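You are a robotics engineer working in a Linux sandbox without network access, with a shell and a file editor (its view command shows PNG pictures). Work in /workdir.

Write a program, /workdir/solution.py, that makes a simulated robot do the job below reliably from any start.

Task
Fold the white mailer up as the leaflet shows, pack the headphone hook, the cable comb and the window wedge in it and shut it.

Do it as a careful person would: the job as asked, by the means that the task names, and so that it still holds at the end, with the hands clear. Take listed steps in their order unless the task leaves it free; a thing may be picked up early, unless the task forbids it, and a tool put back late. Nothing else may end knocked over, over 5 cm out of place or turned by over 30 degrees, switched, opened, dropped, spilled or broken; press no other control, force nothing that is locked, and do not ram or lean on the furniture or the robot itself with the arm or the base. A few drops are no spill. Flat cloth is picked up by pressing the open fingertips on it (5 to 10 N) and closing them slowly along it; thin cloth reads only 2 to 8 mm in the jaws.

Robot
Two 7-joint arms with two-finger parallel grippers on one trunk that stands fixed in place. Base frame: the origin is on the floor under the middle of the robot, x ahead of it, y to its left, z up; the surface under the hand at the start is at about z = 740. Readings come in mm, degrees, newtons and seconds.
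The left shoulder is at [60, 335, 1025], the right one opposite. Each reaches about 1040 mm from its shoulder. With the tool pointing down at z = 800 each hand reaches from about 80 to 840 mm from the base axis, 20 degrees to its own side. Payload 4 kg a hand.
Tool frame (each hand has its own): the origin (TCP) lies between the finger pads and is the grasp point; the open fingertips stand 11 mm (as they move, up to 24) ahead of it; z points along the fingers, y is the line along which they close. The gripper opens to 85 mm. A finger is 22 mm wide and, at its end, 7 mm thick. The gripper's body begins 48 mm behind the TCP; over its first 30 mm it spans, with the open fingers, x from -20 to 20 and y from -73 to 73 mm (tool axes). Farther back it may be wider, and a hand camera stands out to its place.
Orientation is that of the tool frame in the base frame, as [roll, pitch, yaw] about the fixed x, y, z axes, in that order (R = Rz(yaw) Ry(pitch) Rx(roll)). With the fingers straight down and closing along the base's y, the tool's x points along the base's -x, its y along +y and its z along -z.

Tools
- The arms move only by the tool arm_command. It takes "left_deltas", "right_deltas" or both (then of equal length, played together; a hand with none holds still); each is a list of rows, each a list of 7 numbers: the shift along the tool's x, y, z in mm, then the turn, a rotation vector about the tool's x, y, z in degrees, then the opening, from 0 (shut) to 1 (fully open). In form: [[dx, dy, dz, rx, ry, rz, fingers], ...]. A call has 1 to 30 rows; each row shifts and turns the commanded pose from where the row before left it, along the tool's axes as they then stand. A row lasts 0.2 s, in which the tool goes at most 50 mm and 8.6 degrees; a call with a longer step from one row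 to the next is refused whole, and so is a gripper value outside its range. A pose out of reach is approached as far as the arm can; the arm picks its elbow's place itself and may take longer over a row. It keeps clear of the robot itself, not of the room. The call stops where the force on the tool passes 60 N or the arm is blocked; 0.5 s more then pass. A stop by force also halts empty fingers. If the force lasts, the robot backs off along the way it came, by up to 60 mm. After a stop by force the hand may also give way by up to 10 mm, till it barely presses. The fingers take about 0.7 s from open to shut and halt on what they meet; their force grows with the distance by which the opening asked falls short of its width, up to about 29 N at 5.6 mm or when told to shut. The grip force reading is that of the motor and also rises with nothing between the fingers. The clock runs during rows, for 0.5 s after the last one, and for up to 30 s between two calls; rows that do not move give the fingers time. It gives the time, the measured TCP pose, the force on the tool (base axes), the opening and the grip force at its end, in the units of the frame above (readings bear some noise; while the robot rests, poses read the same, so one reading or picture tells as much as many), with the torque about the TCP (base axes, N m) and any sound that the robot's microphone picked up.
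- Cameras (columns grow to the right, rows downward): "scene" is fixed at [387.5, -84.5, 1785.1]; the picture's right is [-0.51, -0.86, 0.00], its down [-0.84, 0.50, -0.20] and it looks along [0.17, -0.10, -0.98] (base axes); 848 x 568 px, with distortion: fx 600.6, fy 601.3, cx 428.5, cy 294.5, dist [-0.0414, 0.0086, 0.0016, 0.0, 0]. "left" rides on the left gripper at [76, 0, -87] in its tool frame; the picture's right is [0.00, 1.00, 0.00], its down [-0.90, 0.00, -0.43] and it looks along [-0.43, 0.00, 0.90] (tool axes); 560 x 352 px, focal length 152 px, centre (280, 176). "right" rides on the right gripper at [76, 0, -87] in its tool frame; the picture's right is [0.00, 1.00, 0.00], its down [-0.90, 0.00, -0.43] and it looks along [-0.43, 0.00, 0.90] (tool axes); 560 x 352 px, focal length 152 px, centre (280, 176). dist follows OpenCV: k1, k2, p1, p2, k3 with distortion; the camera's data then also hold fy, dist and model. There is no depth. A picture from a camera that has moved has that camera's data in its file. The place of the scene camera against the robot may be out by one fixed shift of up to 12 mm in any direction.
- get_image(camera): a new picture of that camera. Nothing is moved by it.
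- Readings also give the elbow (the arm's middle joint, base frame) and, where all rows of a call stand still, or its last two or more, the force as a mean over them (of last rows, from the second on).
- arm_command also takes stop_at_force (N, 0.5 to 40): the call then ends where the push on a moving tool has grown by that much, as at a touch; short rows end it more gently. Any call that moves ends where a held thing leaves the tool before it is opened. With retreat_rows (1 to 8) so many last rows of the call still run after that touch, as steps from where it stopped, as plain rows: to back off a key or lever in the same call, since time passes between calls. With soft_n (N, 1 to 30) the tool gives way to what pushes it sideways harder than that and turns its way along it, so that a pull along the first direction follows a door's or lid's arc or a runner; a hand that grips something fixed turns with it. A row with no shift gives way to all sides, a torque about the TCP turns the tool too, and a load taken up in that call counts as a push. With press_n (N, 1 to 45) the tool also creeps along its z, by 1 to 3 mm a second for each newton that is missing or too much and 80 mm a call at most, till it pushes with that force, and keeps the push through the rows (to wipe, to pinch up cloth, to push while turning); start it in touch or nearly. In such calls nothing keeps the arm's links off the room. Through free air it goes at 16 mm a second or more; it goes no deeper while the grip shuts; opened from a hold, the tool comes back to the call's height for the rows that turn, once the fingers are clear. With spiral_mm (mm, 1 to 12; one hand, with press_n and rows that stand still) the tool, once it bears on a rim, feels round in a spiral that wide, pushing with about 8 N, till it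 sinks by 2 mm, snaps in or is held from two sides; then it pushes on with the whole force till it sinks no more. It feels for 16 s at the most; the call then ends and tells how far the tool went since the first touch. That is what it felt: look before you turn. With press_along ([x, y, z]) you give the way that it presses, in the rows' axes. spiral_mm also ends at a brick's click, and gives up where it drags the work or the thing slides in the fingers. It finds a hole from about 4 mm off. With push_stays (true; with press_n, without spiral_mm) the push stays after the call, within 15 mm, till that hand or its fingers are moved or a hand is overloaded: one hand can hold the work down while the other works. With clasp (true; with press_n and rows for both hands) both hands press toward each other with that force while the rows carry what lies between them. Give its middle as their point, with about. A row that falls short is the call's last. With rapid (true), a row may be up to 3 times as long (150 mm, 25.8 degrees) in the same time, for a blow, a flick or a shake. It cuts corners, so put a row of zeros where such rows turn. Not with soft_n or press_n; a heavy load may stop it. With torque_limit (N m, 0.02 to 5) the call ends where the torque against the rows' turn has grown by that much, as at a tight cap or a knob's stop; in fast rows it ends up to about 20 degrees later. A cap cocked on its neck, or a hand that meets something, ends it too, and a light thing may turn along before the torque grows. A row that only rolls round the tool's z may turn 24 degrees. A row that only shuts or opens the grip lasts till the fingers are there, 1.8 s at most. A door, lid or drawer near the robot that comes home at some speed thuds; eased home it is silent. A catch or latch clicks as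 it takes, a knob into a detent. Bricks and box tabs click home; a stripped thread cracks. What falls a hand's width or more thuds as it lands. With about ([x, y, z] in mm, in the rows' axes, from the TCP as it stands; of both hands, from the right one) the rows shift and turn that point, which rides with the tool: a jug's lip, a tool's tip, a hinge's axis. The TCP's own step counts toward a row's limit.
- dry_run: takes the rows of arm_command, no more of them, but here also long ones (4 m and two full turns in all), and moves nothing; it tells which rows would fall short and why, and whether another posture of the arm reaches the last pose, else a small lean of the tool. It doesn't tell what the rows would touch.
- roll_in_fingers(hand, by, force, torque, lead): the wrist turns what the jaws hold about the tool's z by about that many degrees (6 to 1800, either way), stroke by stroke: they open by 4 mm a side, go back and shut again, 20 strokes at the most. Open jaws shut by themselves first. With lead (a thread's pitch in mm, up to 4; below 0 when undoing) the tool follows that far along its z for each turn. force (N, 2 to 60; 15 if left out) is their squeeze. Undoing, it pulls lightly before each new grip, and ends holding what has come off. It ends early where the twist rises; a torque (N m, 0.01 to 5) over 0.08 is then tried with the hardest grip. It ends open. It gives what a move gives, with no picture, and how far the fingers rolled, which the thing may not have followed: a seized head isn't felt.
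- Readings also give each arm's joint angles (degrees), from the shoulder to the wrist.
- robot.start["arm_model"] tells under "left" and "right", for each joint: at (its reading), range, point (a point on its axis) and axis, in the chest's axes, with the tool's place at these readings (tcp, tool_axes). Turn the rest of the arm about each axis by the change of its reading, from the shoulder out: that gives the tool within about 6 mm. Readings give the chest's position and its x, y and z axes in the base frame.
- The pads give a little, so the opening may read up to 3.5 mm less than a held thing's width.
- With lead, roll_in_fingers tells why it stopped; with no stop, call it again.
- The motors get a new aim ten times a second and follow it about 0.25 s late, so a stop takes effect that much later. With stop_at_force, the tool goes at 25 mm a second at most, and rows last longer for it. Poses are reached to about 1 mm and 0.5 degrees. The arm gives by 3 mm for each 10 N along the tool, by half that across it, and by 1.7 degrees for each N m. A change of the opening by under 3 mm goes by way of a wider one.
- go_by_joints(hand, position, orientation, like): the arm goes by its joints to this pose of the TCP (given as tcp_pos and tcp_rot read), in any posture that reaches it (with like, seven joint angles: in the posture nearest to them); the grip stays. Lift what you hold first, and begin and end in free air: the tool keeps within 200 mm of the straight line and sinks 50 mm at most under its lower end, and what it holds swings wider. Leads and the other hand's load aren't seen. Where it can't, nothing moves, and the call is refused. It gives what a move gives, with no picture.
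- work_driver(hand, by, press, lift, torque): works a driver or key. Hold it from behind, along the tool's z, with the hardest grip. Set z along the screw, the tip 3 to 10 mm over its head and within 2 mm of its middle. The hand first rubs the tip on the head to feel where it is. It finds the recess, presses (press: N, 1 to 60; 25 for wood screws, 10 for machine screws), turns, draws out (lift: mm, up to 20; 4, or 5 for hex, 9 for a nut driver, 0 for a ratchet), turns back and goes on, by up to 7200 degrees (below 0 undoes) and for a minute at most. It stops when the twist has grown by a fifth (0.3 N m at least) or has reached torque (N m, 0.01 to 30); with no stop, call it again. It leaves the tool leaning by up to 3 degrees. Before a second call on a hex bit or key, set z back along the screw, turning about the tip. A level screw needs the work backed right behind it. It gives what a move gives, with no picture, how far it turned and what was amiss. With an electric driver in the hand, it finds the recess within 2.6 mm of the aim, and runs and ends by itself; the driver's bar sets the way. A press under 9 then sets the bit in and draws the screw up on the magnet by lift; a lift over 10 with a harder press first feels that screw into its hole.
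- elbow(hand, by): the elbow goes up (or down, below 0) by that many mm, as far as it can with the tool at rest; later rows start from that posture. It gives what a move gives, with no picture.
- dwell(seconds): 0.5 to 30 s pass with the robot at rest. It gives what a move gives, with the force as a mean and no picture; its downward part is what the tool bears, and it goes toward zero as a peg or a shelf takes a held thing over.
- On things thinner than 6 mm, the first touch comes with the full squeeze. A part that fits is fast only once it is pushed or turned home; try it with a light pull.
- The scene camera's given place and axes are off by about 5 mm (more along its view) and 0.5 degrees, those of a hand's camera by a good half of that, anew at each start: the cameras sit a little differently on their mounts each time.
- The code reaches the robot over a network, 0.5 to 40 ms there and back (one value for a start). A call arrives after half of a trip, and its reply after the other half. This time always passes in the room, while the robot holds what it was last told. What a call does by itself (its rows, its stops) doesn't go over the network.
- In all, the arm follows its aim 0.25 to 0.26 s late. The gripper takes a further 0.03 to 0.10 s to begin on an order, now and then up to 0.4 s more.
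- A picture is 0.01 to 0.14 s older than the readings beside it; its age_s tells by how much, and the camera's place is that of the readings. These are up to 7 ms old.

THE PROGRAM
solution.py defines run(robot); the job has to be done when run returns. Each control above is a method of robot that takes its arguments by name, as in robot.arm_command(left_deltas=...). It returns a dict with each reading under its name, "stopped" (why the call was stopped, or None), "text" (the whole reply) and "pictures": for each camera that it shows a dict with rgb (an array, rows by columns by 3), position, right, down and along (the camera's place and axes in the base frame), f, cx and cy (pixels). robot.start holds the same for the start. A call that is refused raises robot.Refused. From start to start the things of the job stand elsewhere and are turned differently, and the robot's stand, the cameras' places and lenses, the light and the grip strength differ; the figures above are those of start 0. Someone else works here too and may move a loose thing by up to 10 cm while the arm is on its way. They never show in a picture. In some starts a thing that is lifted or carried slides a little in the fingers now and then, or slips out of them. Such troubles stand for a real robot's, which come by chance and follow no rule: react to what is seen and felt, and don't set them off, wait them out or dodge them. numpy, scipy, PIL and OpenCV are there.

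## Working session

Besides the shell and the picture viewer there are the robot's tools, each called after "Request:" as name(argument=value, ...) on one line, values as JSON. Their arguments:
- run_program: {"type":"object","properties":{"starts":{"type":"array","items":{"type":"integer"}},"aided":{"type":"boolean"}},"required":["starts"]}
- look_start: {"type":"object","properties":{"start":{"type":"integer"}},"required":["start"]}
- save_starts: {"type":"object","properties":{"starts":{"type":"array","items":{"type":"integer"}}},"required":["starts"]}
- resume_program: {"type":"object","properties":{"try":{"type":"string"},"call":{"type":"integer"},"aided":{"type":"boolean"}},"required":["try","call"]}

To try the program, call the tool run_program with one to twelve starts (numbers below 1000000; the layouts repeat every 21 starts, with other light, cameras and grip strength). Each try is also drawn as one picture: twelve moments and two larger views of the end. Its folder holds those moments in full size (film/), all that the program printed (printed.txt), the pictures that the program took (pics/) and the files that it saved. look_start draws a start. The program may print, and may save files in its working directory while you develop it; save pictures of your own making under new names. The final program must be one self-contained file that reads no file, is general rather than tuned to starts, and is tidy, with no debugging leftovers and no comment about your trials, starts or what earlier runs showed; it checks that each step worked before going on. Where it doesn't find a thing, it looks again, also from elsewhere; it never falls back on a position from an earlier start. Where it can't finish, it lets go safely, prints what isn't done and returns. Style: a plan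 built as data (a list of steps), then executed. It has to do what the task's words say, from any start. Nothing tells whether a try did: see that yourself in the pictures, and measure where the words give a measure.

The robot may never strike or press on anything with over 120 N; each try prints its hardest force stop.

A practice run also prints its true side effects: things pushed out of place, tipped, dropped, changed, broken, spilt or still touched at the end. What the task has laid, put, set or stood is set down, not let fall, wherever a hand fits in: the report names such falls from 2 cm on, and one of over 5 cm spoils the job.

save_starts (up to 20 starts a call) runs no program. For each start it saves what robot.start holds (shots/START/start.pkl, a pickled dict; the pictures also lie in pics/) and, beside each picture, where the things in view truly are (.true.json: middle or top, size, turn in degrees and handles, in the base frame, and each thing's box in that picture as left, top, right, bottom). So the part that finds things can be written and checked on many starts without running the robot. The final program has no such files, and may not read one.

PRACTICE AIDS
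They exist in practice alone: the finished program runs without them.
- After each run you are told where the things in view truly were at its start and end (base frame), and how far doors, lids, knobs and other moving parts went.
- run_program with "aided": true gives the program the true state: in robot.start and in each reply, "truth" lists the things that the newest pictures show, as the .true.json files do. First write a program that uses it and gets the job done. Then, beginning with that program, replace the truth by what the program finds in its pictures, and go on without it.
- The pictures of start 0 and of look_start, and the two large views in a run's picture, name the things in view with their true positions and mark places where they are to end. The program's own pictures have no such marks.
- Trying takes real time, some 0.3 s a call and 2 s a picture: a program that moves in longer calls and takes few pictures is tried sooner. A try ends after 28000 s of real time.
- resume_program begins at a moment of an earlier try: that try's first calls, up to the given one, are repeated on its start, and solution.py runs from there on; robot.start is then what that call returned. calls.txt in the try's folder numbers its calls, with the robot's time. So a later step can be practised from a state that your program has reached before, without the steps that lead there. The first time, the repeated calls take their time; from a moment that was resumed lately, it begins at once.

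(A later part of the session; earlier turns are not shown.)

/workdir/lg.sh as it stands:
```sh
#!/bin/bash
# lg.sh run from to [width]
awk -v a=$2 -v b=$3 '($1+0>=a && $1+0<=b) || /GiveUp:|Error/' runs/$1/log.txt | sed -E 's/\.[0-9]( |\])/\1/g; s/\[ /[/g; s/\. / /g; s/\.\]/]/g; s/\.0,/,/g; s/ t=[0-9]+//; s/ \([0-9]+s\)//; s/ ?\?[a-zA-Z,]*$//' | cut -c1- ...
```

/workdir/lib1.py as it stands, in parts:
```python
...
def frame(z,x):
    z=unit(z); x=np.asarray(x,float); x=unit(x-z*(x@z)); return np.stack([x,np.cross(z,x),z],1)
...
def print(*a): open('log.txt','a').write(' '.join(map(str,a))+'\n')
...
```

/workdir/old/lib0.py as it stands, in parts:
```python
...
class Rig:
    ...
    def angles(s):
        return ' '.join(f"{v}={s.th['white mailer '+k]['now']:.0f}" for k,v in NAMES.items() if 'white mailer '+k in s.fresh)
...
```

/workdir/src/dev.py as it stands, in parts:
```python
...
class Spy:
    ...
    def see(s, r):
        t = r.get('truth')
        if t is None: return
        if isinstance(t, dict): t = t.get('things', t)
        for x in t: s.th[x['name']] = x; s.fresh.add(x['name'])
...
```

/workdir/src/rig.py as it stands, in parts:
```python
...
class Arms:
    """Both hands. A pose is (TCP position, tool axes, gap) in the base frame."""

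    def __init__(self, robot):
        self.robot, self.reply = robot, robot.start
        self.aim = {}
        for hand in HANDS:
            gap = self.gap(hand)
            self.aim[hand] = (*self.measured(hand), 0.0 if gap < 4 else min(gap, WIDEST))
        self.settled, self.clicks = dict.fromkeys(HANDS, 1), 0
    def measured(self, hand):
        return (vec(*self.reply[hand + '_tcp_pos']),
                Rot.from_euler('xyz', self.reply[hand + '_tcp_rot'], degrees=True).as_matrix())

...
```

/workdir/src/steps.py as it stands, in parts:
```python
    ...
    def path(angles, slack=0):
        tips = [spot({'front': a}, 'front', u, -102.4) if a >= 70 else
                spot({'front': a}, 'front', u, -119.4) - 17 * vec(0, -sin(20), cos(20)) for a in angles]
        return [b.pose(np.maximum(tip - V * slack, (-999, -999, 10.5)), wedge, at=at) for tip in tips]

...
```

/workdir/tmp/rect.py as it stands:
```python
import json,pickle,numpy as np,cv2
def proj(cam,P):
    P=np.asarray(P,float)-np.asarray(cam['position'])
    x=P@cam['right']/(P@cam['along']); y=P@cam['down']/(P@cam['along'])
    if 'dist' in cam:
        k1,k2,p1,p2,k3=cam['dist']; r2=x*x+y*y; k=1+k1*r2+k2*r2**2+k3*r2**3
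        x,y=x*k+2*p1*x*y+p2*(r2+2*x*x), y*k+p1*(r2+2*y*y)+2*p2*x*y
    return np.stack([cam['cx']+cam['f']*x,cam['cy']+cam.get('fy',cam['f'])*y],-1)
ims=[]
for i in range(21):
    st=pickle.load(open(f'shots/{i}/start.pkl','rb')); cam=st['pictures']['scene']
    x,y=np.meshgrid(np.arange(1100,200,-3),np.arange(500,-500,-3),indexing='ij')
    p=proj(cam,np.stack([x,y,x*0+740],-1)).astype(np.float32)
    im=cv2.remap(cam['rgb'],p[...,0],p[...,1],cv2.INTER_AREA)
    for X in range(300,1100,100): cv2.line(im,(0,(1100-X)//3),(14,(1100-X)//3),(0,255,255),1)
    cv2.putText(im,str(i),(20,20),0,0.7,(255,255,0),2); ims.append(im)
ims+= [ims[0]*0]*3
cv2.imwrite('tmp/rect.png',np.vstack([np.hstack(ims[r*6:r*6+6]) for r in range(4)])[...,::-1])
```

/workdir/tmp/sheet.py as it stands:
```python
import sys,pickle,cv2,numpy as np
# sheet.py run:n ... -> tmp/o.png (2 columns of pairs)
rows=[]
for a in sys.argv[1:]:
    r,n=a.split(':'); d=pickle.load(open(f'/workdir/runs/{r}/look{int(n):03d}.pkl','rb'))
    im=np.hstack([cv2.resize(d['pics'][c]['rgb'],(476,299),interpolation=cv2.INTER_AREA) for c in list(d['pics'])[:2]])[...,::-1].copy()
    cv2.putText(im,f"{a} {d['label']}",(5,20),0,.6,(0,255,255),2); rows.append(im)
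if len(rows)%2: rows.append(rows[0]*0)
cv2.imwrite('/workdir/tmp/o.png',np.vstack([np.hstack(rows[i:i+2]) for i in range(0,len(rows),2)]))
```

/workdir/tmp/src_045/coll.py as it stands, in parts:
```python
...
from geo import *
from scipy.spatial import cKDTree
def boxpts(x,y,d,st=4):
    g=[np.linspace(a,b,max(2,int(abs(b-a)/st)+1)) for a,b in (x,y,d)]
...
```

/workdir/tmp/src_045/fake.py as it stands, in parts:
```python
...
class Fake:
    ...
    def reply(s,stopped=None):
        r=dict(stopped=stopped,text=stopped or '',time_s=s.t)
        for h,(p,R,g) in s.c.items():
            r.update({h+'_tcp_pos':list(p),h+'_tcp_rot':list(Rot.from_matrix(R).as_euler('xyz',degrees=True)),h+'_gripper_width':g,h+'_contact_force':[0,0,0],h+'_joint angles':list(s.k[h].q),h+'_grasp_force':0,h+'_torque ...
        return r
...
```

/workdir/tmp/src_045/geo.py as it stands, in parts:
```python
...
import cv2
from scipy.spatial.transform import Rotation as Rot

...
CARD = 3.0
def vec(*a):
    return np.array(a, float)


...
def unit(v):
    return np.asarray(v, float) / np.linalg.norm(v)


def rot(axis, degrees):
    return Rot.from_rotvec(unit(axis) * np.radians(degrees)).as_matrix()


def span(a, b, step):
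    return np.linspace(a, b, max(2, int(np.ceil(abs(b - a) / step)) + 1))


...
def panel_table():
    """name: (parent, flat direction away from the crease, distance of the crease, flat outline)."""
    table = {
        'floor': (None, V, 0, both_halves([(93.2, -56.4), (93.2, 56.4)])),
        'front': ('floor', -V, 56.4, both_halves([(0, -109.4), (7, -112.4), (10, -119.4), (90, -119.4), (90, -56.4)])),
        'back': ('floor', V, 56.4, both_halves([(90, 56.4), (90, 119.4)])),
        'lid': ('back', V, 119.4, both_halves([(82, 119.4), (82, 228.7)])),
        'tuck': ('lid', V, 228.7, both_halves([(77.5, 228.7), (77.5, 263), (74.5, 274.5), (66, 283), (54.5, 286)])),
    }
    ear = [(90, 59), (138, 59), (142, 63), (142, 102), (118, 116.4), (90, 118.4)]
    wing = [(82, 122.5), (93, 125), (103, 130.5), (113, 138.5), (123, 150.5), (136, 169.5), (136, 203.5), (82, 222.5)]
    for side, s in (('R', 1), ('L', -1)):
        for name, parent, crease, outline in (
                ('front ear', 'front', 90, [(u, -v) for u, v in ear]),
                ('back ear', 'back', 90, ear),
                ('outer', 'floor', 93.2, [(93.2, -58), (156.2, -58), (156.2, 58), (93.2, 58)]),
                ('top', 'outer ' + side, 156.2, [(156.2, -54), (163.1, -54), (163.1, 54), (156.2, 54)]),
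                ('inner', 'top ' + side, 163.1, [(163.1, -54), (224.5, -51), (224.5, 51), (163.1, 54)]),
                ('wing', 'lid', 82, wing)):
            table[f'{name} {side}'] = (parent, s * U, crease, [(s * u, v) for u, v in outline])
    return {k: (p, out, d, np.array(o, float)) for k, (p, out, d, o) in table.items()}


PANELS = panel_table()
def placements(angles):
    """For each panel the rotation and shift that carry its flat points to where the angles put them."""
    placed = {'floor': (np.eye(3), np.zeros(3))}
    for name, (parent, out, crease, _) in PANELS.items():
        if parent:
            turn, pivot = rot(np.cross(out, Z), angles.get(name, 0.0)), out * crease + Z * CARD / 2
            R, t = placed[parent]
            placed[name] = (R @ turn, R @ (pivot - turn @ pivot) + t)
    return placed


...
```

```bash
cd /workdir; for r in 027_start14:48:62 046_start5:68:83 046_start9:67:82 046_start8:139:153; do IFS=: read a b c <<<$r; echo $a; ./lg.sh $a $b $c 150 | grep -v GiveUp | grep -v LOOK; done; echo S8; ./lg.sh 046_start8 300 332 190
```

```text
027_start14
48 lift_back |- [-65 76 109] e[0 2 2] F[-0 0 -0] g0
51 lift_back |- [-66 159 41] e[-0 0 0] F[-0 0 -1] g0
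52 lift_back |+ [60 -5 94] e[-0 -2 -3] F[0 1 -0] g0
55 crease_back |+ [179 0 19] e[-0 0 0] F[-0 -0 0] g85
56 crease_back |+ [179 0 9] e[-0 0 -10] F[2 -3 26] g86
57 crease_back |- [-65 -20 77] e[0 1 1] F[0 1 1] g0
58 crease_back |+ [177 -0 9] e[-4 -2 10] F[1 -3 25] g86 |- [-65 -21 77] e[0 1 2 ] F[0 1 0] g0
61 crease_back |- [-66 114 95 ] e[-0 0 0] F[-0 -0 0] g0
62 crease_back |+ [212 -77 168] e[-2 -1 -1 ] F[-0 0 -0] g0 |- [-217 -73 171] e[-2 1 1] F[0 -0 0] g0
046_start5
68 lift_back |- [-66 75 109] e[-0 1 2] F[-1 1 0] g0
71 lift_back |- [-67 158 40] e[-1 -1 -1] F[-0 0 -0] g0
72 lift_back |+ [59 -6 95 ] e[-0 -4 -3] F[0 -0 0] g0
76 crease_back |+ [179 1 19] e[-0 1 0] F[-0 -0 0] g85
77 crease_back |+ [179 2 9] e[-0 1 -9] F[3 -2 26] g86
78 crease_back |- [-66 -35 55] e[-0 4 8] F[0 8 18] g0
79 crease_back |+ [177 1 9] e[-4 -2 10] F[1 -4 25] g86 |- [-66 -40 49] e[-0 0 2] F[1 3 8] g0
82 crease_back |- [-68 111 92] e[-1 -1 -1] F[0 -0 0 ] g0
83 crease_back |+ [213 -76 168] e[-2 -1 -1] F[-0 0 0 ] g0 |- [-216 -75 168] e[-1 -0 -1] F[0 0 -0] g0
046_start9
67 lift_back |+ [67 73 109] e[1 0 1] F[0 2 0] g0
70 lift_back |+ [69 161 40] e[3 2 -0] F[0 0 -0] g0
71 lift_back |- [-59 -4 94] e[0 -2 -3] F[-0 0 -0] g0
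75 crease_back |- [-181 -1 17] e[-1 -1 -1] F[1 0 0] g85
76 crease_back |- [-182 -0 9] e[-1 -0 -9] F[-1 -2 24] g85
77 crease_back |+ [70 -32 53] e[4 7 5] F[-1 8 13] g0
78 crease_back |+ [70 -37 48 ] e[4 3 0] F[-0 4 7] g0 |- [-180 -1 9] e[4 -2 10] F[-1 -3 23] g86
81 crease_back |+ [70 113 92] e[4 0 -1] F[-0 0 -0] g0
82 crease_back |+ [217 -74 169] e[2 1 -0] F[-0 -0 0] g0 |- [-212 -77 169] e[2 -2 -0] F[0 -0 -0] g0
046_start8
139 lift_back |- [-74 80 105] e[-8 5 -2] F[-8 6 -8] g0
142 lift_back |- [-65 158 41] e[0 -0 0] F[0 -0 0 ] g0
143 lift_back |+ [60 -5 93] e[0 -2 -6 ] F[0 0 -0] g0
147 crease_back |+ [179 -0 20] e[-0 -0 1] F[1 -0 0] g85
148 crease_back |+ [178 1 9] e[-1 1 -10] F[2 -1 25 ] g86
149 crease_back |- [-66 -38 54] e[-0 2 6] F[-0 5 8] g0
150 crease_back |+ [177 -0 9] e[-3 -2 10 ] F[0 -3 24] g86 |- [-65 -40 51] e[0 0 4] F[0 3 4] g0
153 crease_back |- [-65 113 93] e[0 0 -0] F[1 -0 -0] g0
S8
301 LOOK side held F=89 B=84 L=-6 beL=91 feR=90 beR=90 oR=90 tR=91 iR=89 | [557, -8, 742] -90 0 
302 lift_side_ag |- [-270 0 66] e[-0 0 -0] F[-0 0 0] g0
303 lift_side_ag |- [-200 -3 40] e[-0 -3 -0] F[-0 -0 0] g0
304 lift_side_ag |- [-88 1 114] e[-1 1 0] F[-1 -0 0] g0
306 LOOK up again B=84 beL=91 oL=90 tL=6 iL=5 wL=12 feR=90 beR=90 oR=90 tR=91 iR=89 | [556, -8, 742] -90 0 
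307 bend_inner |- [-58 0 99] e[-0 0 0] F[-0 0 1 ] g0
309 LOOK bent feL=91 beL=91 oL=90 tL=36 iL=13 wL=12 feR=90 beR=90 oR=90 tR=91 iR=89 | [556, -9, 742] -90 0 
310 bend_inner |- [-86 3 88] e[-0 1 0] F[-0 -0 2] g67
312 LOOK opened feL=91 beL=91 oL=90 tL=37 iL=11 wL=12 feR=90 beR=90 oR=90 tR=91 iR=90 | [556, -8, 742] -90 0 
313 bend_inner |- [-76 3 31] e[-0 1 0] F[1 -0 1] g40
315 LOOK half down feL=90 beL=89 oL=88 tL=92 iL=44 wL=12 feR=90 beR=90 oR=90 tR=91 iR=90 | [557, -8, 742] -90 0 
316 latch_side |- [-85 38 28] e[3 0 3] F[4 -1 4] g21
318 LOOK down feL=89 beL=89 oL=89 tL=87 iL=78 wL=12 feR=90 beR=90 oR=90 tR=91 iR=90 | [558, -7, 741] -91 0 
319 latch_side |- [-85 40 28] e[4 -0 16 ] F[1 -11 29] g20
320 latch_side |- [-85 41 28] e[4 0 16 ] F[2 -10 24] g20
321 latch_side |- [-85 43 23] e[1 0 3] F[1 -10 32] g21
322 latch_side |- [-86 44 13] e[-0 0 0] F[-0 -10 40] g16
323 latch_side |- [-86 44 12] e[0 0 13] F[-2 -9 44 ] g16
324 latch_side |- [-87 44 12] e[-1 1 15] F[-0 -8 42] g30
325 latch_side |- [-95 31 18] e[-5 -1 -11] F[1 0 -0] g30
328 LOOK latched B=84 L=-5 feL=90 beL=89 oL=89 tL=72 iL=101 wL=12 feR=90 oR=90 tR=90 iR=90 | [555, -7, 742] -89 1 
329 leave_walls |+ [94 -15 97 ] e[3 -0 -0] F[-1 -0 -0] g30 |- [-94 -5 85] e[-0 -0 2 ] F[1 0 0] g30
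330 leave_walls |+ [65 -29 156] e[-147 46 -14] F[-0 -2 -0] g22 |- [-108 -24 142] e[109 45 -28] F[-1 1 0 ] g26 stops so far: 1 stopped in row 5 (right hand): the arm was blocked; the commande
<run_path>.GiveUp: the hand met something: stopped in row 5 (right hand): the arm was blocked; the commanded pose is now the measured one
```

```bash
cd /workdir; python3 tmp/sheet.py 046_start17:80 046_start9:80 046_start8:141 046_start8:152 046_start8:328 046_start9:254
```

```text
(no output)
```

View /workdir/tmp/o.png

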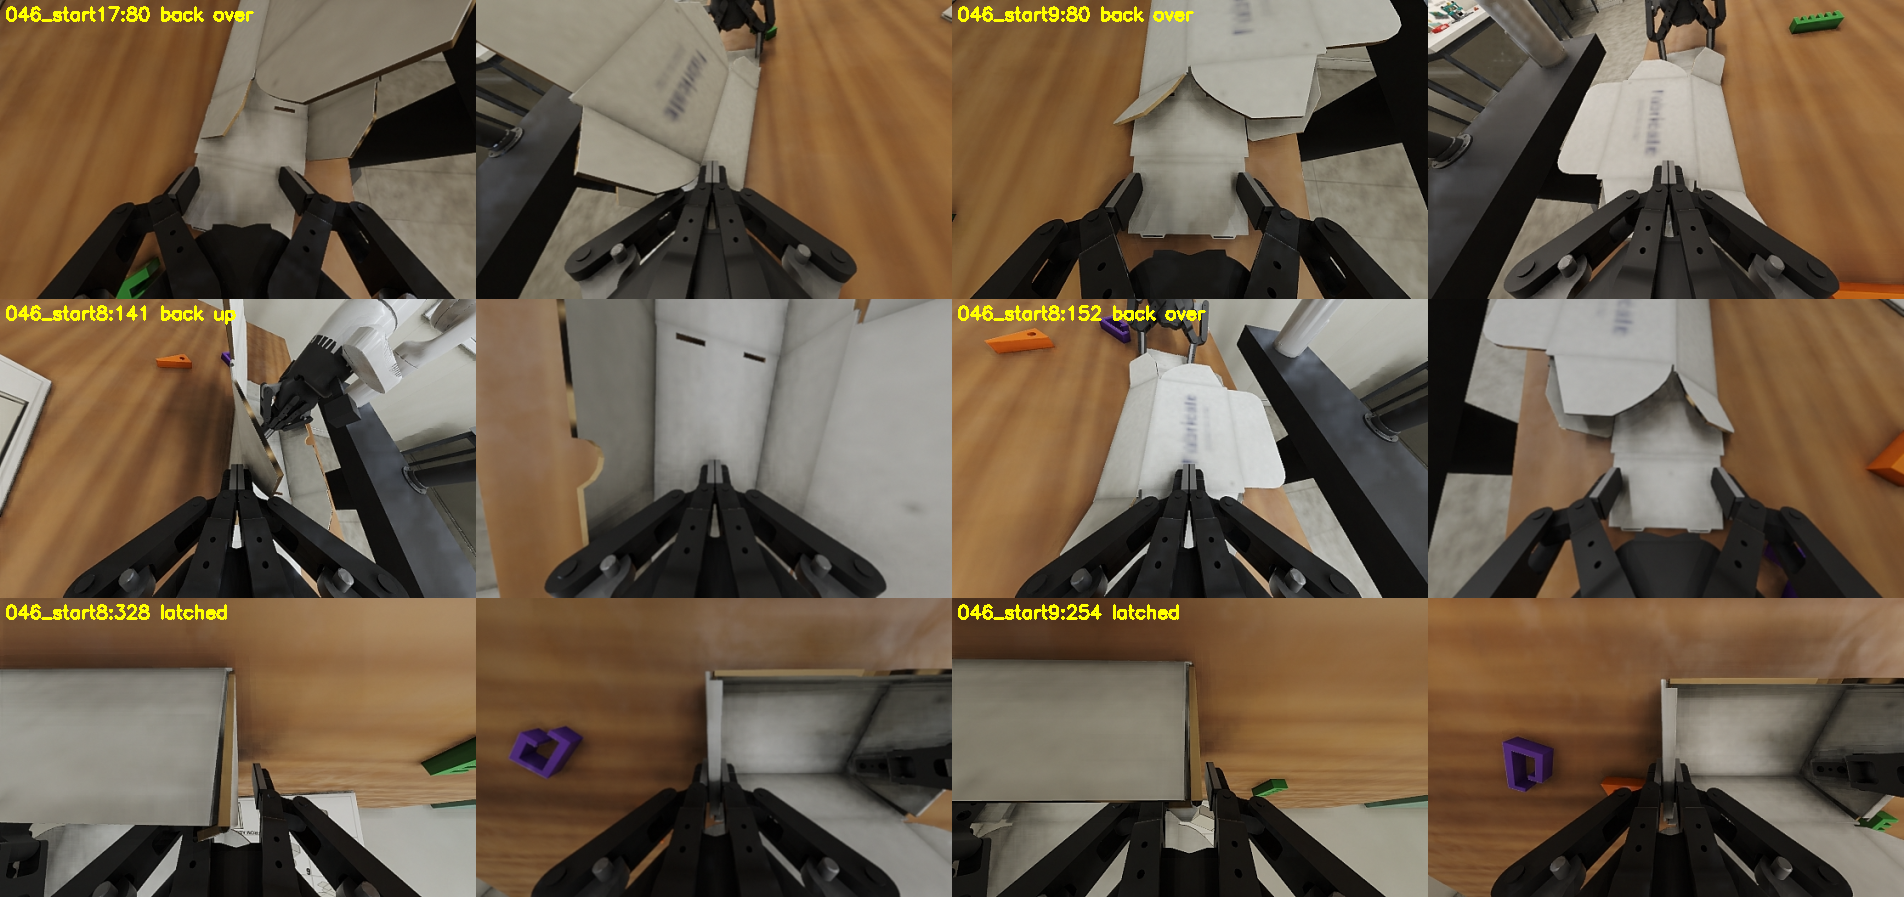

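```bash
cd /workdir
grep -c click runs/046_start{9,5,8}/log.txt; grep click runs/046_start{9,5,8}/log.txt | cut -c1-175
python3 - <<'E'
import pickle,json,numpy as np,sys,cv2
sys.path.insert(0,'src'); exec(open('src/geo.py').read()); exec(open('tmp/rect.py').read().split('ims=[]')[0])
# rectified close-up average of the flat blank, using survey pictures
ims=[]
for r,n in (('046_start9',4),('046_start9',8),('046_start9',12)):
    import glob
    fs=[f for f in sorted(glob.glob(f'runs/{r}/look*.pkl'))][:3]
for f in fs:
    L=pickle.load(open(f,'rb')); print(f,L['label']); ims.append(np.hstack([cv2.resize(L['pics'][c]['rgb'],(560,352)) for c in L['pics']]))
L=pickle.load(open('runs/046_start9/look259.pkl','rb')); ims.append(np.hstack([cv2.resize(L['pics'][c]['rgb'],(560,352)) for c in L['pics']]))
cv2.imwrite('tmp/o.png',np.vstack(ims)[...,::-1])
E
```

```text
runs/046_start9/log.txt:2
runs/046_start5/log.txt:1
runs/046_start8/log.txt:1
runs/046_start9/log.txt:218 latch_side t=274 |+ [90.5 41.2 11.4] e[-1.4 0.5 6.3] F[-1.6 -8.6 31.2] g10 heard: click, click
runs/046_start9/log.txt:249 latch_side t=308 |- [-88.7 43.9 11.2] e[-0.2 1.4 -8.4] F[-1.6 -6.5 36.6] g10 heard: click, click
runs/046_start5/log.txt:219 latch_side t=295 |+ [90.5 42.3 11.8] e[0.7 0.6 6.5] F[ 1.9 -7.2 34.1] g10 heard: click, click
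runs/046_start8/log.txt:290 latch_side t=354 |+ [89.8 40.6 11.6] e[1.4 1.5 7.2] F[ 4.3 -7.8 35. ] g10 heard: click, click
runs/046_start9/look004.pkl survey
runs/046_start9/look008.pkl survey
runs/046_start9/look012.pkl survey
```

View /workdir/tmp/o.png

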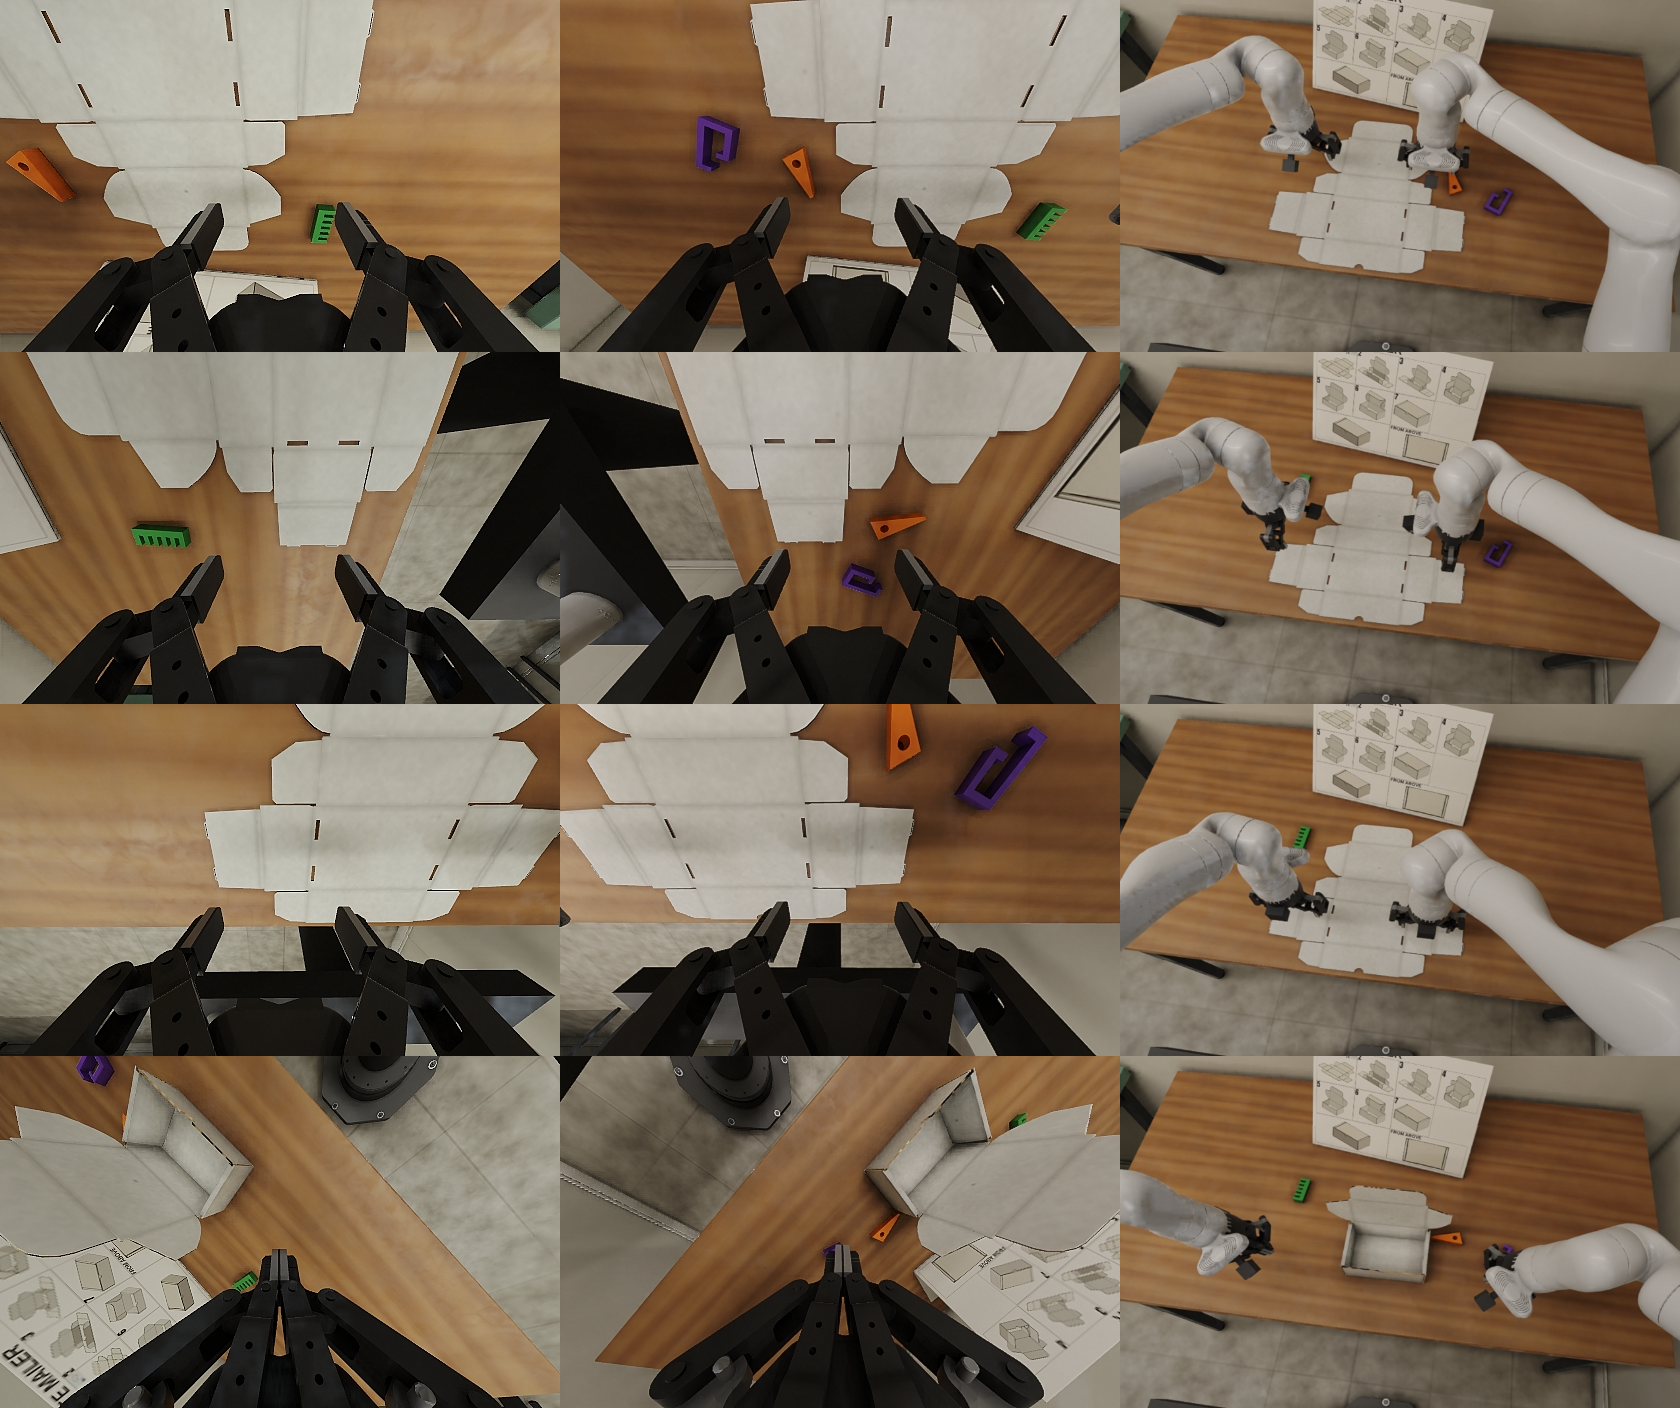

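```bash
cd /workdir; python3 - <<'E'
import pickle,json,numpy as np,sys,cv2
exec(open('src/geo.py').read()); exec(open('tmp/rect.py').read().split('ims=[]')[0])
rng=np.random.default_rng(0)
OUT={'headphone hook':[(-31,16),(0,16),(20,16),(31,0),(20,-16),(0,-16)],'window wedge':[(-28,8),(-10,-5),(0,-8),(10,-10),(-28,-11)],'cable comb':[(-25,-8),(0,-8),(25,-8),(12,-8),(-12,-8)]}
rows={k:[] for k in ['card','wood',*OUT]}
for i in range(21):
    st=pickle.load(open(f'shots/{i}/start.pkl','rb'))
    for c,cam in st['pictures'].items():
        t={x['name']:x for x in json.load(open(f'shots/{i}/pics/000_{c}.true.json'))['things']}
        if 'white mailer' not in t: continue
        m=t['white mailer']; R=rot(Z,m['yaw']); o=vec(*m['centre'][:2],743)
        def px(P):
            p=np.round(proj(cam,P)).astype(int); h,w=cam['rgb'].shape[:2]; ok=(p[:,0]>=0)&(p[:,0]<w)&(p[:,1]>=0)&(p[:,1]<h)
            v=cam['rgb'][p[ok,1],p[ok,0]].astype(float); return v
        card=px(np.c_[rng.uniform(-75,75,400),rng.uniform(-100,220,400),np.zeros(400)]@R.T+o); card=card[card.min(1)>70]
        wood=px(np.c_[rng.uniform(480,760,1500),rng.uniform(-450,450,1500),np.full(1500,740)]); wood=wood[(wood[:,0]>50)&((wood[:,0]-wood[:,2])/(wood[:,0]+wood[:,2]+1)>.15)]
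        if len(card)>30:
            card=card[(card[:,0]-card[:,2])/(card[:,0]+card[:,2])<.18]; rows['card'].append(np.median(card,0))
        if len(wood)>30: rows['wood']+=list(wood[rng.integers(0,len(wood),100)])
        if c!='scene':
          for n in OUT:
            if n in t:
                v=px(np.c_[OUT[n],np.full(len(OUT[n]),8)]@rot(Z,t[n]['yaw']).T+t[n]['centre'])
                if len(v): rows[n].append(np.median(v,0))
for k,v in rows.items():
    v=np.array(v); hsv=cv2.cvtColor(v[None].astype(np.uint8),cv2.COLOR_RGB2HSV)[0].astype(float)
    q=lambda a:np.round(np.percentile(a,[1,10,50,90,99]),2)
    print(k,len(v),'warm',q((v[:,0]-v[:,2])/(v[:,0]+v[:,2]+1)),'G/R',q(v[:,1]/(v[:,0]+1)),'H',q(hsv[:,0]*2),'S',q(hsv[:,1]/255),'V',q(hsv[:,2]))
E
```

```text
card 63 warm [-0.01  0.01  0.04  0.07  0.09] G/R [0.92 0.94 0.97 1.   1.02] H [ 29.24  30.4   40.    69.6  182.72] S [0.01 0.03 0.07 0.12 0.16] V [161.24 170.   183.   205.   217.18]
wood 6300 warm [0.21 0.33 0.42 0.48 0.67] G/R [0.52 0.62 0.69 0.75 0.82] H [22. 26. 28. 32. 34.] S [0.36 0.5  0.59 0.65 0.8 ] V [ 79. 105. 133. 161. 183.]
headphone hook 42 warm [-0.2  -0.17 -0.09  0.13  0.33] G/R [0.46 0.53 0.57 0.62 0.79] H [ 10.2  268.   278.   319.8  344.36] S [0.25 0.41 0.51 0.59 0.66] V [ 29.25  75.2   98.   120.9  145.  ]
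window wedge 42 warm [0.2  0.58 0.73 0.77 0.93] G/R [0.36 0.48 0.51 0.57 0.81] H [10.56 22.2  26.   28.   32.  ] S [0.32 0.73 0.85 0.87 0.97] V [ 47.04 130.8  178.5  199.9  211.59]
cable comb 42 warm [-0.05  0.    0.05  0.27  0.41] G/R [0.8  1.11 1.9  2.2  2.3 ] H [ 38.82  72.6  115.   120.   124.36] S [0.27 0.48 0.54 0.59 0.65] V [ 62.73 107.3  131.   147.9  160.31]
```

```bash
cd /workdir; python3 - <<'E'
p='src/geo.py'; s=open(p).read()
s=s.replace("    return Rot.from_rotvec(unit(axis) * np.radians(degrees)).as_matrix()","    return cv2.Rodrigues(unit(axis) * np.radians(degrees))[0]")
s=s.replace("rot(np.cross(out, Z), angles.get(name, 0.0))","rot((out[1], -out[0], 0), angles.get(name, 0.0))")
s=s.replace("from scipy.spatial.transform","from scipy.spatial import cKDTree\nfrom scipy.spatial.transform")
s=s.replace("[(163.1, -54), (224.5, -51), (224.5, 51), (163.1, 54)]","[(163.1, -54), (224.5, -51), (224.5, 51), (163.1, 54)]")
open(p,'w').write(s)
E
cat > src/see.py <<'E'


# ---------------------------------------------------------------- seeing the mailer
CAMERAS = ('left', 'right', 'scene')
SHOULDERS = {'left': vec(60, 335, 1025), 'right': vec(60, -335, 1025)}
CREASES = list(PANELS)[1:]
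SLOTS = [np.array([(u - 2, v - 12), (u - 2, v + 12), (u + 2, v + 12), (u + 2, v - 12)]) for u in (-86.4, 86.4) for v in (-30, 30)]


def pixel(image, at):
    """The image's values at these (column, row); 0 outside it."""
    x, y = np.moveaxis(np.rint(np.clip(at, -1, 2000)).astype(int), -1, 0)
    inside = (x >= 0) & (y >= 0) & (x < image.shape[1]) & (y < image.shape[0])
    return np.where(inside, image[y * inside, x * inside], 0)


def along_outline(outline, spacing):
    """Points along a polygon, each with its outward normal."""
    sense = np.sign(cv2.contourArea(outline.astype(np.float32), True))
    for a, b in zip(outline, np.roll(outline, -1, 0)):
        count, way = max(1, round(np.linalg.norm(b - a) / spacing)), unit(b - a)
        for share in (np.arange(count) + 0.5) / count:
            yield *(a + share * (b - a)), sense * way[1], -sense * way[0]


class Blank:
    """The flat blank as a map of its panels, with points on their rims and on their faces."""

    def __init__(self):
        self.map = np.zeros((1200, 1200), np.uint8)
        rim = [(0, u, v, -a, -b) for slot in SLOTS for u, v, a, b in along_outline(slot, 3)]
        for index, (*_, outline) in enumerate(PANELS.values()):
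            cv2.fillPoly(self.map, [np.rint(outline * 2 + 600).astype(np.int32)], index + 1)
            rim += [(index, *point) for point in along_outline(outline, 5)]
        rim = np.array(rim)
        self.panel, self.rim, self.out = rim[:, 0].astype(int), rim[:, 1:3], rim[:, 3:]
        self.cut = (self.panel_at(self.rim + 0.9 * self.out) < 0) | (np.arange(len(rim)) < 72)
        grid = np.mgrid[-224:225:14.0, -112:286:14.0].reshape(2, -1).T
        self.face = grid[np.min([self.panel_at(grid + 3 * way) for way in ((1, 1), (1, -1), (-1, 1), (-1, -1))], 0) >= 0]
        self.face_panel = self.panel_at(self.face)

    def panel_at(self, points):
        return pixel(self.map, points * 2 + 600).astype(int) - 1


BLANK = Blank()


class View:
    """One picture: its camera, where it shows card (+1) or something coloured (-1), and the card's edges."""

    def __init__(self, name, reply, mount):
        self.name, self.picture = name, reply['pictures'][name]
        self.place(mount)
        self.rgb = self.picture['rgb']
        hsv = cv2.cvtColor(cv2.GaussianBlur(self.rgb, (0, 0), 0.6), cv2.COLOR_RGB2HSV)
        black = cv2.morphologyEx(np.uint8(hsv[..., 2] < 52), cv2.MORPH_OPEN, np.ones((7, 7), np.uint8))
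        robot = cv2.dilate(black, np.ones((7, 7), np.uint8))
        for hand in SHOULDERS.keys() - {name}:
            self.paint_arm(robot, hand, reply)
        self.free = robot == 0
        pale, coloured = (hsv[..., 1] < 62) & (hsv[..., 2] > 60), (hsv[..., 1] > 90) & (hsv[..., 2] > 45)
        self.card = (pale.astype(np.int8) - coloured) * self.free
        self.edges, self.normals = self.find_edges(pale)
        self.tree = cKDTree(np.hstack([self.edges, 10 * self.normals]))

    def place(self, mount):
        """`mount` is the shift and the turn, in its own axes, by which the camera sits off its given place."""
        axes = np.array([self.picture[key] for key in ('right', 'down', 'along')], float).T
        self.position = vec(*self.picture['position']) + axes @ mount[:3]
        self.axes = axes @ cv2.Rodrigues(np.radians(mount[3:]))[0]

    def project(self, points):
        p = (points - self.position) @ self.axes
        depth = np.maximum(p[..., 2], 1e-3)
        x, y = p[..., 0] / depth, p[..., 1] / depth
        if 'dist' in self.picture:
            k1, k2, p1, p2, k3 = self.picture['dist']
            r2 = np.minimum(x * x + y * y, 2)
            k = 1 + r2 * (k1 + r2 * (k2 + r2 * k3))
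            x, y = x * k + 2 * p1 * x * y + p2 * (r2 + 2 * x * x), y * k + p1 * (r2 + 2 * y * y) + 2 * p2 * x * y
        f = self.picture['f']
        return np.stack([self.picture['cx'] - 0.5 + f * x, self.picture['cy'] - 0.5 + self.picture.get('fy', f) * y], -1)

    def scale(self, points):
        """Pixels per mm at these points."""
        return self.picture['f'] / np.maximum((points - self.position) @ self.axes[:, 2], 1)

    def paint_arm(self, mask, hand, reply):
        tcp, elbow = vec(*reply[hand + '_tcp_pos']), vec(*reply[hand + '_elbow'])
        back = -Rot.from_euler('xyz', reply[hand + '_tcp_rot'], degrees=True).apply(Z)
        joints = [SHOULDERS[hand], elbow, tcp + 310 * back, tcp + 140 * back]
        for ball in np.vstack([np.linspace(a, b, 14) for a, b in zip(joints, joints[1:])]):
            if (ball - self.position) @ self.axes[:, 2] > 60:
                cv2.circle(mask, np.rint(self.project(ball)).astype(int), int(58 * self.scale(ball)), 1, -1)

    def find_edges(self, pale):
        """Where something pale ends against something less blue, and which way it faces there."""
        blue = cv2.GaussianBlur(self.rgb[..., 2].astype(np.float32), (0, 0), 0.7)
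        dx, dy = cv2.Sobel(blue, -1, 1, 0), cv2.Sobel(blue, -1, 0, 1)
        steep = np.hypot(dx, dy)
        y, x = np.nonzero(cv2.Canny(np.int16(dx), np.int16(dy), 28, 44, L2gradient=True) * self.free)
        at, out = np.stack([x, y], 1), -np.stack([dx[y, x], dy[y, x]], 1) / steep[y, x, None]
        a, b, c = (map_coordinates(steep, (at + step * out).T[::-1], order=1, mode='nearest') for step in (-1, 0, 1))
        at = at + out * np.clip((a - c) / np.minimum(2 * (a - 2 * b + c), -1e-3), -0.7, 0.7)[:, None]
        keep = pixel(pale, at - 2 * out) > 0
        return at[keep], out[keep]


def panel_frames(state, height):
    """Axes and origins of all panels in the base frame. A state is x, y, heading and the angles of the creases."""
    R, t = map(np.array, zip(*placements(dict(zip(CREASES, state[3:]))).values()))
    turn = rot(Z, state[2])
    return turn @ R, t @ turn.T + vec(*state[:2], height)


def placed(frames, panel, flat):
    return np.einsum('nij,nj->ni', frames[0][panel], flat) + frames[1][panel]


def first_card(frames, eye, points):
    """How far before each point (mm; below 0 behind it) the line of sight first meets card."""
    eyes, rays = np.einsum('pi,pij->pj', eye - frames[1], frames[0]), (points - eye) @ frames[0]
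    share = (CARD / 2 - eyes[:, 2:]) / (rays[..., 2] + 1e-9)
    hit = BLANK.panel_at(eyes[:, None, :2] + share[..., None] * rays[..., :2]) == np.arange(len(eyes))[:, None]
    return (1 - np.where(hit & (share > 0), share, 99).min(0)) * np.linalg.norm(points - eye, axis=1)


def rim_in_sight(view, frames, panels=None):
    """The rim points that should show as edges: their panel, flat place, pixel, facing and pixels per mm."""
    which = np.isin(BLANK.panel, panels) if panels else np.ones(len(BLANK.panel), bool)
    panel, rim, out = BLANK.panel[which], BLANK.rim[which], BLANK.out[which]
    eye = np.einsum('pi,pij->pj', view.position - frames[1], frames[0])[panel]
    flat, out = np.c_[rim, np.where(eye[:, 2] > CARD / 2, CARD, 0)], np.c_[out, 0 * panel]
    points, sight = placed(frames, panel, flat), eye - flat
    at, sight = view.project(points), sight / np.linalg.norm(sight, axis=1)[:, None]
    keep = (pixel(view.free, at) > 0) & (abs(sight[:, 2]) > 0.1)
    cut, panel, flat, out, points, sight, at = (a[keep] for a in (BLANK.cut[which], panel, flat, out, points, sight, at))
    inner, along = placed(frames, panel, flat - 1.5 * out), placed(frames, panel, flat + out[:, [1, 0, 2]] * (1, -1, 0))
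    way, inward = view.project(along) - at, view.project(inner) - at
    facing = way[:, ::-1] * (1, -1) / (np.linalg.norm(way, axis=1)[:, None] + 1e-9)
    facing *= -np.sign(np.sum(facing * inward, 1))[:, None]
    scale = view.scale(points)
    beyond = points + np.c_[facing, 0 * scale] @ view.axes.T * (2.5 + 1 / scale)[:, None]
    cut_shows = cut & ((np.sum(sight * out, 1) * CARD * scale > 0.6) | (panel == 0))
    keep = (first_card(frames, view.position, inner) < 2) & (cut_shows | (first_card(frames, view.position, beyond) < -3000))
    return panel[keep], flat[keep], at[keep], facing[keep], scale[keep]


def match_edges(view, at, facing, reach):
    """For each rim point how well the nearest like edge fits within `reach` pixels (0 to 1), and that edge."""
    _, index = view.tree.query(np.hstack([at, 10 * facing]))
    edge, normal = view.edges[index], view.normals[index]
    miss = np.maximum(abs(np.sum((at - edge) * facing, 1)), np.linalg.norm(at - edge, axis=1) - 1.5)
    return np.clip(1 - (miss / reach) ** 2, 0, 1) ** 2 * (np.sum(normal * facing, 1) > 0.85), edge


def evidence(views, frames, slack, panels=None):
    """Rim points that are found and that are missed within `slack` mm, and face points that lie on something coloured."""
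    which = np.isin(BLANK.face_panel, panels) if panels else slice(None)
    face = placed(frames, BLANK.face_panel[which], np.c_[BLANK.face, np.full(len(BLANK.face), CARD / 2)][which])
    total = np.zeros(3)
    for view in views:
        _, _, at, facing, scale = rim_in_sight(view, frames, panels)
        fit, _ = match_edges(view, at, facing, 1 + slack * scale)
        total += fit.sum(), (1 - fit).sum(), (pixel(view.card, view.project(face)) < 0).sum()
    return total


def branch(name):
    """The indices of a panel and of all that hang on it."""
    return [list(PANELS).index(name), *(i for child, (parent, *_) in PANELS.items() if parent == name for i in branch(child))]


class Eyes:
    """Fits the jointed model of the mailer to pictures, and learns how the cameras sit."""

    def __init__(self, height):
        self.height, self.mounts = height, {name: np.zeros(6) for name in CAMERAS}

    def refine(self, views, state, spread, slacks, calibrate=False):
        """Least squares on the edges, held back by the state given and its spread."""
        prior, size = np.array(state, float), len(state)
        if calibrate:
            prior = np.r_[prior, np.zeros(18)]
            spread = np.r_[spread, np.tile([3, 3, 3, 0.4, 0.4, 0.4], 2), 10, 10, 10, 0.6, 0.6, 0.6]
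        x = np.r_[state, *self.mounts.values()][:len(prior)]

        def misses(x, matches):
            frames = panel_frames(x[:size], self.height)
            if calibrate:
                self.mounts = dict(zip(CAMERAS, x[size:].reshape(3, 6)))
                for view in views:
                    view.place(self.mounts[view.name])
            return np.concatenate([weight * np.sum((view.project(placed(frames, panel, flat)) - edge) * facing, 1)
                                   for view, panel, flat, edge, facing, weight in matches] + [(x - prior) / spread])

        for slack in slacks:
            frames, matches = panel_frames(x[:size], self.height), []
            for view in views:
                panel, flat, at, facing, scale = rim_in_sight(view, frames)
                fit, edge = match_edges(view, at, facing, 1 + slack * scale)
                weight = np.sqrt(fit) / (1.0 + (1.0 + slack / 2) * scale)
                matches.append((view, *(a[fit > 0] for a in (panel, flat, edge, facing, weight))))
            now = misses(x, matches)
            slope = np.array([misses(x + 0.05 * way, matches) - now for way in np.eye(len(x))]).T / 0.05
            x = x - np.linalg.lstsq(slope, now, rcond=None)[0]
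            misses(x, [])
        return x[:size]

    def try_angles(self, views, state, name, angles):
        """The state with the angle, of these, at which the panel best explains the pictures."""
        index, panels = 3 + CREASES.index(name), branch(name)
        states = [np.r_[state[:index], angle, state[index + 1:]] for angle in angles]
        return max(states, key=lambda s: evidence(views, panel_frames(s, self.height), 4, panels) @ (1, -0.4, -1.5)
                   - abs(s[index] - state[index]) / 12)

    def try_places(self, views, state, reach, step, turn):
        """The state at the place and heading, of those near it, where the mailer best covers what is pale."""
        frames = panel_frames(np.r_[0, 0, 0, state[3:]], 0)
        face = placed(frames, BLANK.face_panel, np.c_[BLANK.face, 0 * BLANK.face_panel])[::4]
        ring = placed(frames, BLANK.panel, np.c_[BLANK.rim + 12 * BLANK.out, 0 * BLANK.panel])[::4]
        shifts = np.array([(x, y, 0) for x in span(-reach, reach, step) for y in span(-reach, reach, step)]) + vec(*state[:2], self.height)
        headings = state[2] + span(-turn, turn, step / 3)
        scores = np.zeros((len(headings), len(shifts)))
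        for view in views:
            eye = rot(Z, -state[2]) @ (view.position - vec(*state[:2], self.height))
            points = np.vstack([face, ring[first_card(frames, eye, ring) < -3000]])
            for score, heading in zip(scores, headings):
                card = pixel(view.card, view.project(points @ rot(Z, heading).T + shifts[:, None]))
                on, round_it = card[:, :len(face)], card[:, len(face):]
                score += np.sum(on - 2 * (on < 0), 1) - np.sum(round_it, 1)
        heading, shift = np.unravel_index(scores.argmax(), scores.shape)
        return np.r_[shifts[shift, :2], headings[heading], state[3:]]

    def quality(self, views, state):
        found, missed, astray = evidence(views, panel_frames(state, self.height), 2.5)
        return found / (found + missed + 2 * astray + 10)
E
sed -i 's/^from scipy.spatial import cKDTree/from scipy.ndimage import map_coordinates\nfrom scipy.spatial import cKDTree/' src/geo.py
cat > src/ts.py <<'E'
import os; os.environ['OMP_NUM_THREADS']='1'; os.environ['OPENBLAS_NUM_THREADS']='1'
import pickle,json,glob,time,sys
exec(open('/workdir/src/geo.py').read()); exec(open('/workdir/src/see.py').read())
np.set_printoptions(precision=1,suppress=True,linewidth=200); cv2.setNumThreads(1)
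def views_of(L,eyes,cams=None):
    r=dict(L['reply']); r['pictures']=L['pics']; return [View(c,r,eyes.mounts[c]) for c in L['pics'] if not cams or c in cams]
def draw(views,state,eyes,k=1):
    fr=panel_frames(state,eyes.height); ims=[]
    for v in views:
        im=v.rgb.copy(); im[~v.free]=im[~v.free]//2+np.uint8([0,0,90]); im=cv2.resize(im,None,fx=k,fy=k,interpolation=cv2.INTER_CUBIC)
        _,_,at,fc,sc=rim_in_sight(v,fr); fit,_=match_edges(v,at,fc,1+2.5*sc)
        for a,f in zip(at,fit): cv2.circle(im,np.rint((a+.5)*k-.5).astype(int),1,(0,255,0) if f>.3 else (255,0,0),-1)
        if v.name=='scene':
            c=np.rint(v.project(vec(*state[:2],800))*k).astype(int); x0=np.clip(c[0]-140*k,0,568*k); y0=np.clip(c[1]-100*k,0,392*k); im=cv2.resize(im[y0:y0+176*k,x0:x0+280*k],(560*k,352*k))
        ims.append(im)
    return np.hstack(ims)[...,::-1]
E
cat > tmp/t_init.py <<'E'
exec(open('/workdir/src/ts.py').read())
def one(i):
    st=pickle.load(open(f'/workdir/shots/{i}/start.pkl','rb')); e=Eyes(740.); t0=time.time()
    m=[x for c in CAMERAS for x in json.load(open(f'/workdir/shots/{i}/pics/000_{c}.true.json'))['things'] if x['name']=='white mailer'][0]
    vs=[View(c,st,e.mounts[c]) for c in CAMERAS]
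    s=e.try_places(vs,np.r_[540,0,0,np.zeros(16)],270,30,180); s0=s; s=e.try_places(vs,s,32,8,12); t1=time.time()
    s2=e.refine(vs,s,np.r_[20,20,5,np.full(16,.01)],(12,8,5,3,2,2),True)
    T=vec(*m['centre'][:2],m['yaw'])
    return f"{i} {s0[:3]-T} {s[:3]-T} {s2[:3]-T} q={e.quality(vs,s2):.2f} {t1-t0:.1f}s {time.time()-t1:.1f}s"
from multiprocessing import Pool
for o in Pool(2).imap(one,range(21)): print(o)
E
python3 tmp/t_init.py
```

```text
<string>:26: RuntimeWarning: invalid value encountered in divide
<string>:12: RuntimeWarning: invalid value encountered in cast
Traceback (most recent call last):
  File "/workdir/tmp/t_init.py", line 1, in <module>
    exec(open('/workdir/src/ts.py').read())
    ~~~~^^^^^^^^^^^^^^^^^^^^^^^^^^^^^^^^^^^
  File "<string>", line 3, in <module>
  File "<string>", line 46, in <module>
  File "<string>", line 39, in __init__
ValueError: operands could not be broadcast together with shapes (957,2) (6,) 
```

```bash
cd /workdir; python3 - <<'E'
p='src/geo.py'; s=open(p).read()
s=s.replace("[(0, -109.4), (7, -112.4)","[(2, -109.6), (7, -112.4)")
open(p,'w').write(s)
p='src/see.py'; s=open(p).read()
s=s.replace("grid + 3 * way) for way in ((1, 1), (1, -1), (-1, 1), (-1, -1))","grid + way) for way in ((3, 3), (3, -3), (-3, 3), (-3, -3))")
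s=s.replace("        self.panel, self.rim, self.out = rim","        slot = np.arange(len(rim)) < in_slots\n        self.panel, self.rim, self.out = rim").replace("        for index, (*_, outline)","        in_slots = len(rim)\n        for index, (*_, outline)").replace("(np.arange(len(rim)) < 72)","slot")
open(p,'w').write(s)
E
python3 tmp/t_init.py
```

```text
0 [  0. -16.   5.] [ 0.   0.  -1.7] [ 0.4 -2.  -0.3] q=0.92 0.4s 0.2s
1 [-11.  13.  -2.] [ 5.   5.  -0.7] [-0.3  2.3  0.3] q=0.91 0.4s 0.2s
2 [ 3.  6. -2.] [ 3.   6.  -0.7] [ 1.4  0.1 -0.2] q=0.90 0.7s 0.2s
3 [  8. -10.   1.] [ 8.  -2.  -0.3] [ 2.1 -1.  -0.4] q=0.89 0.6s 0.2s
4 [ 9. -2.  4.] [1. 6. 0.] [-1.2 -1.7 -0.3] q=0.91 0.6s 0.2s
5 [-17.  11.  -8.] [-1.   3.  -1.3] [-1.8 -1.2  0.2] q=0.92 0.6s 0.2s
6 [ 8. 12.  2.] [8.  4.  0.7] [-0.4 -1.6  0.4] q=0.93 0.4s 0.2s
7 [14.  2.  2.] [-2.   2.   0.7] [-2.4 -0.6  0.1] q=0.92 0.4s 0.2s
8 [-4. -8. -4.] [4. 0. 0.] [ 0.3 -1.3 -0.3] q=0.92 0.5s 0.2s
9 [4. 7. 0.] [ 4.  -1.   1.3] [-1.9  1.1  0.3] q=0.93 0.6s 0.2s
10 [12.  7. -5.] [ 4.  -1.   1.7] [1.3 1.  0.1] q=0.93 0.7s 0.2s
11 [16.  4.  4.] [0. 4. 0.] [-3.5 -0.6  0.3] q=0.90 0.7s 0.2s
12 [-8.  5.  1.] [ 0.  -3.  -0.3] [ 0.5  0.1 -0.2] q=0.94 0.7s 0.2s
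13 [-15.  10.  -2.] [ 1.   2.  -0.7] [-0.6  1.4 -0.1] q=0.93 0.7s 0.2s
14 [-4. -8.  3.] [4.  0.  1.7] [ 1.4  0.5 -0. ] q=0.92 0.7s 0.2s
15 [  6. -10.  -1.] [ 6.  -2.   0.3] [-0.4  0.9  0.4] q=0.91 0.8s 0.2s
16 [-13.  -5.   2.] [3.  3.  0.7] [-2.8  0.8 -0.1] q=0.92 0.6s 0.2s
17 [-6. 19. -3.] [2. 3. 1.] [0.6 0.8 0.5] q=0.92 0.6s 0.2s
18 [-12.  -4.   5.] [-4. -4.  1.] [-0.9  0.2 -0.1] q=0.92 0.6s 0.2s
19 [ 3.  4. -4.] [ 3. -4.  0.] [ 1.2 -0.  -0. ] q=0.93 0.6s 0.2s
20 [-12. -10.   3.] [-4. -2. -1.] [-1.6 -1.3 -0.3] q=0.91 0.7s 0.2s
```

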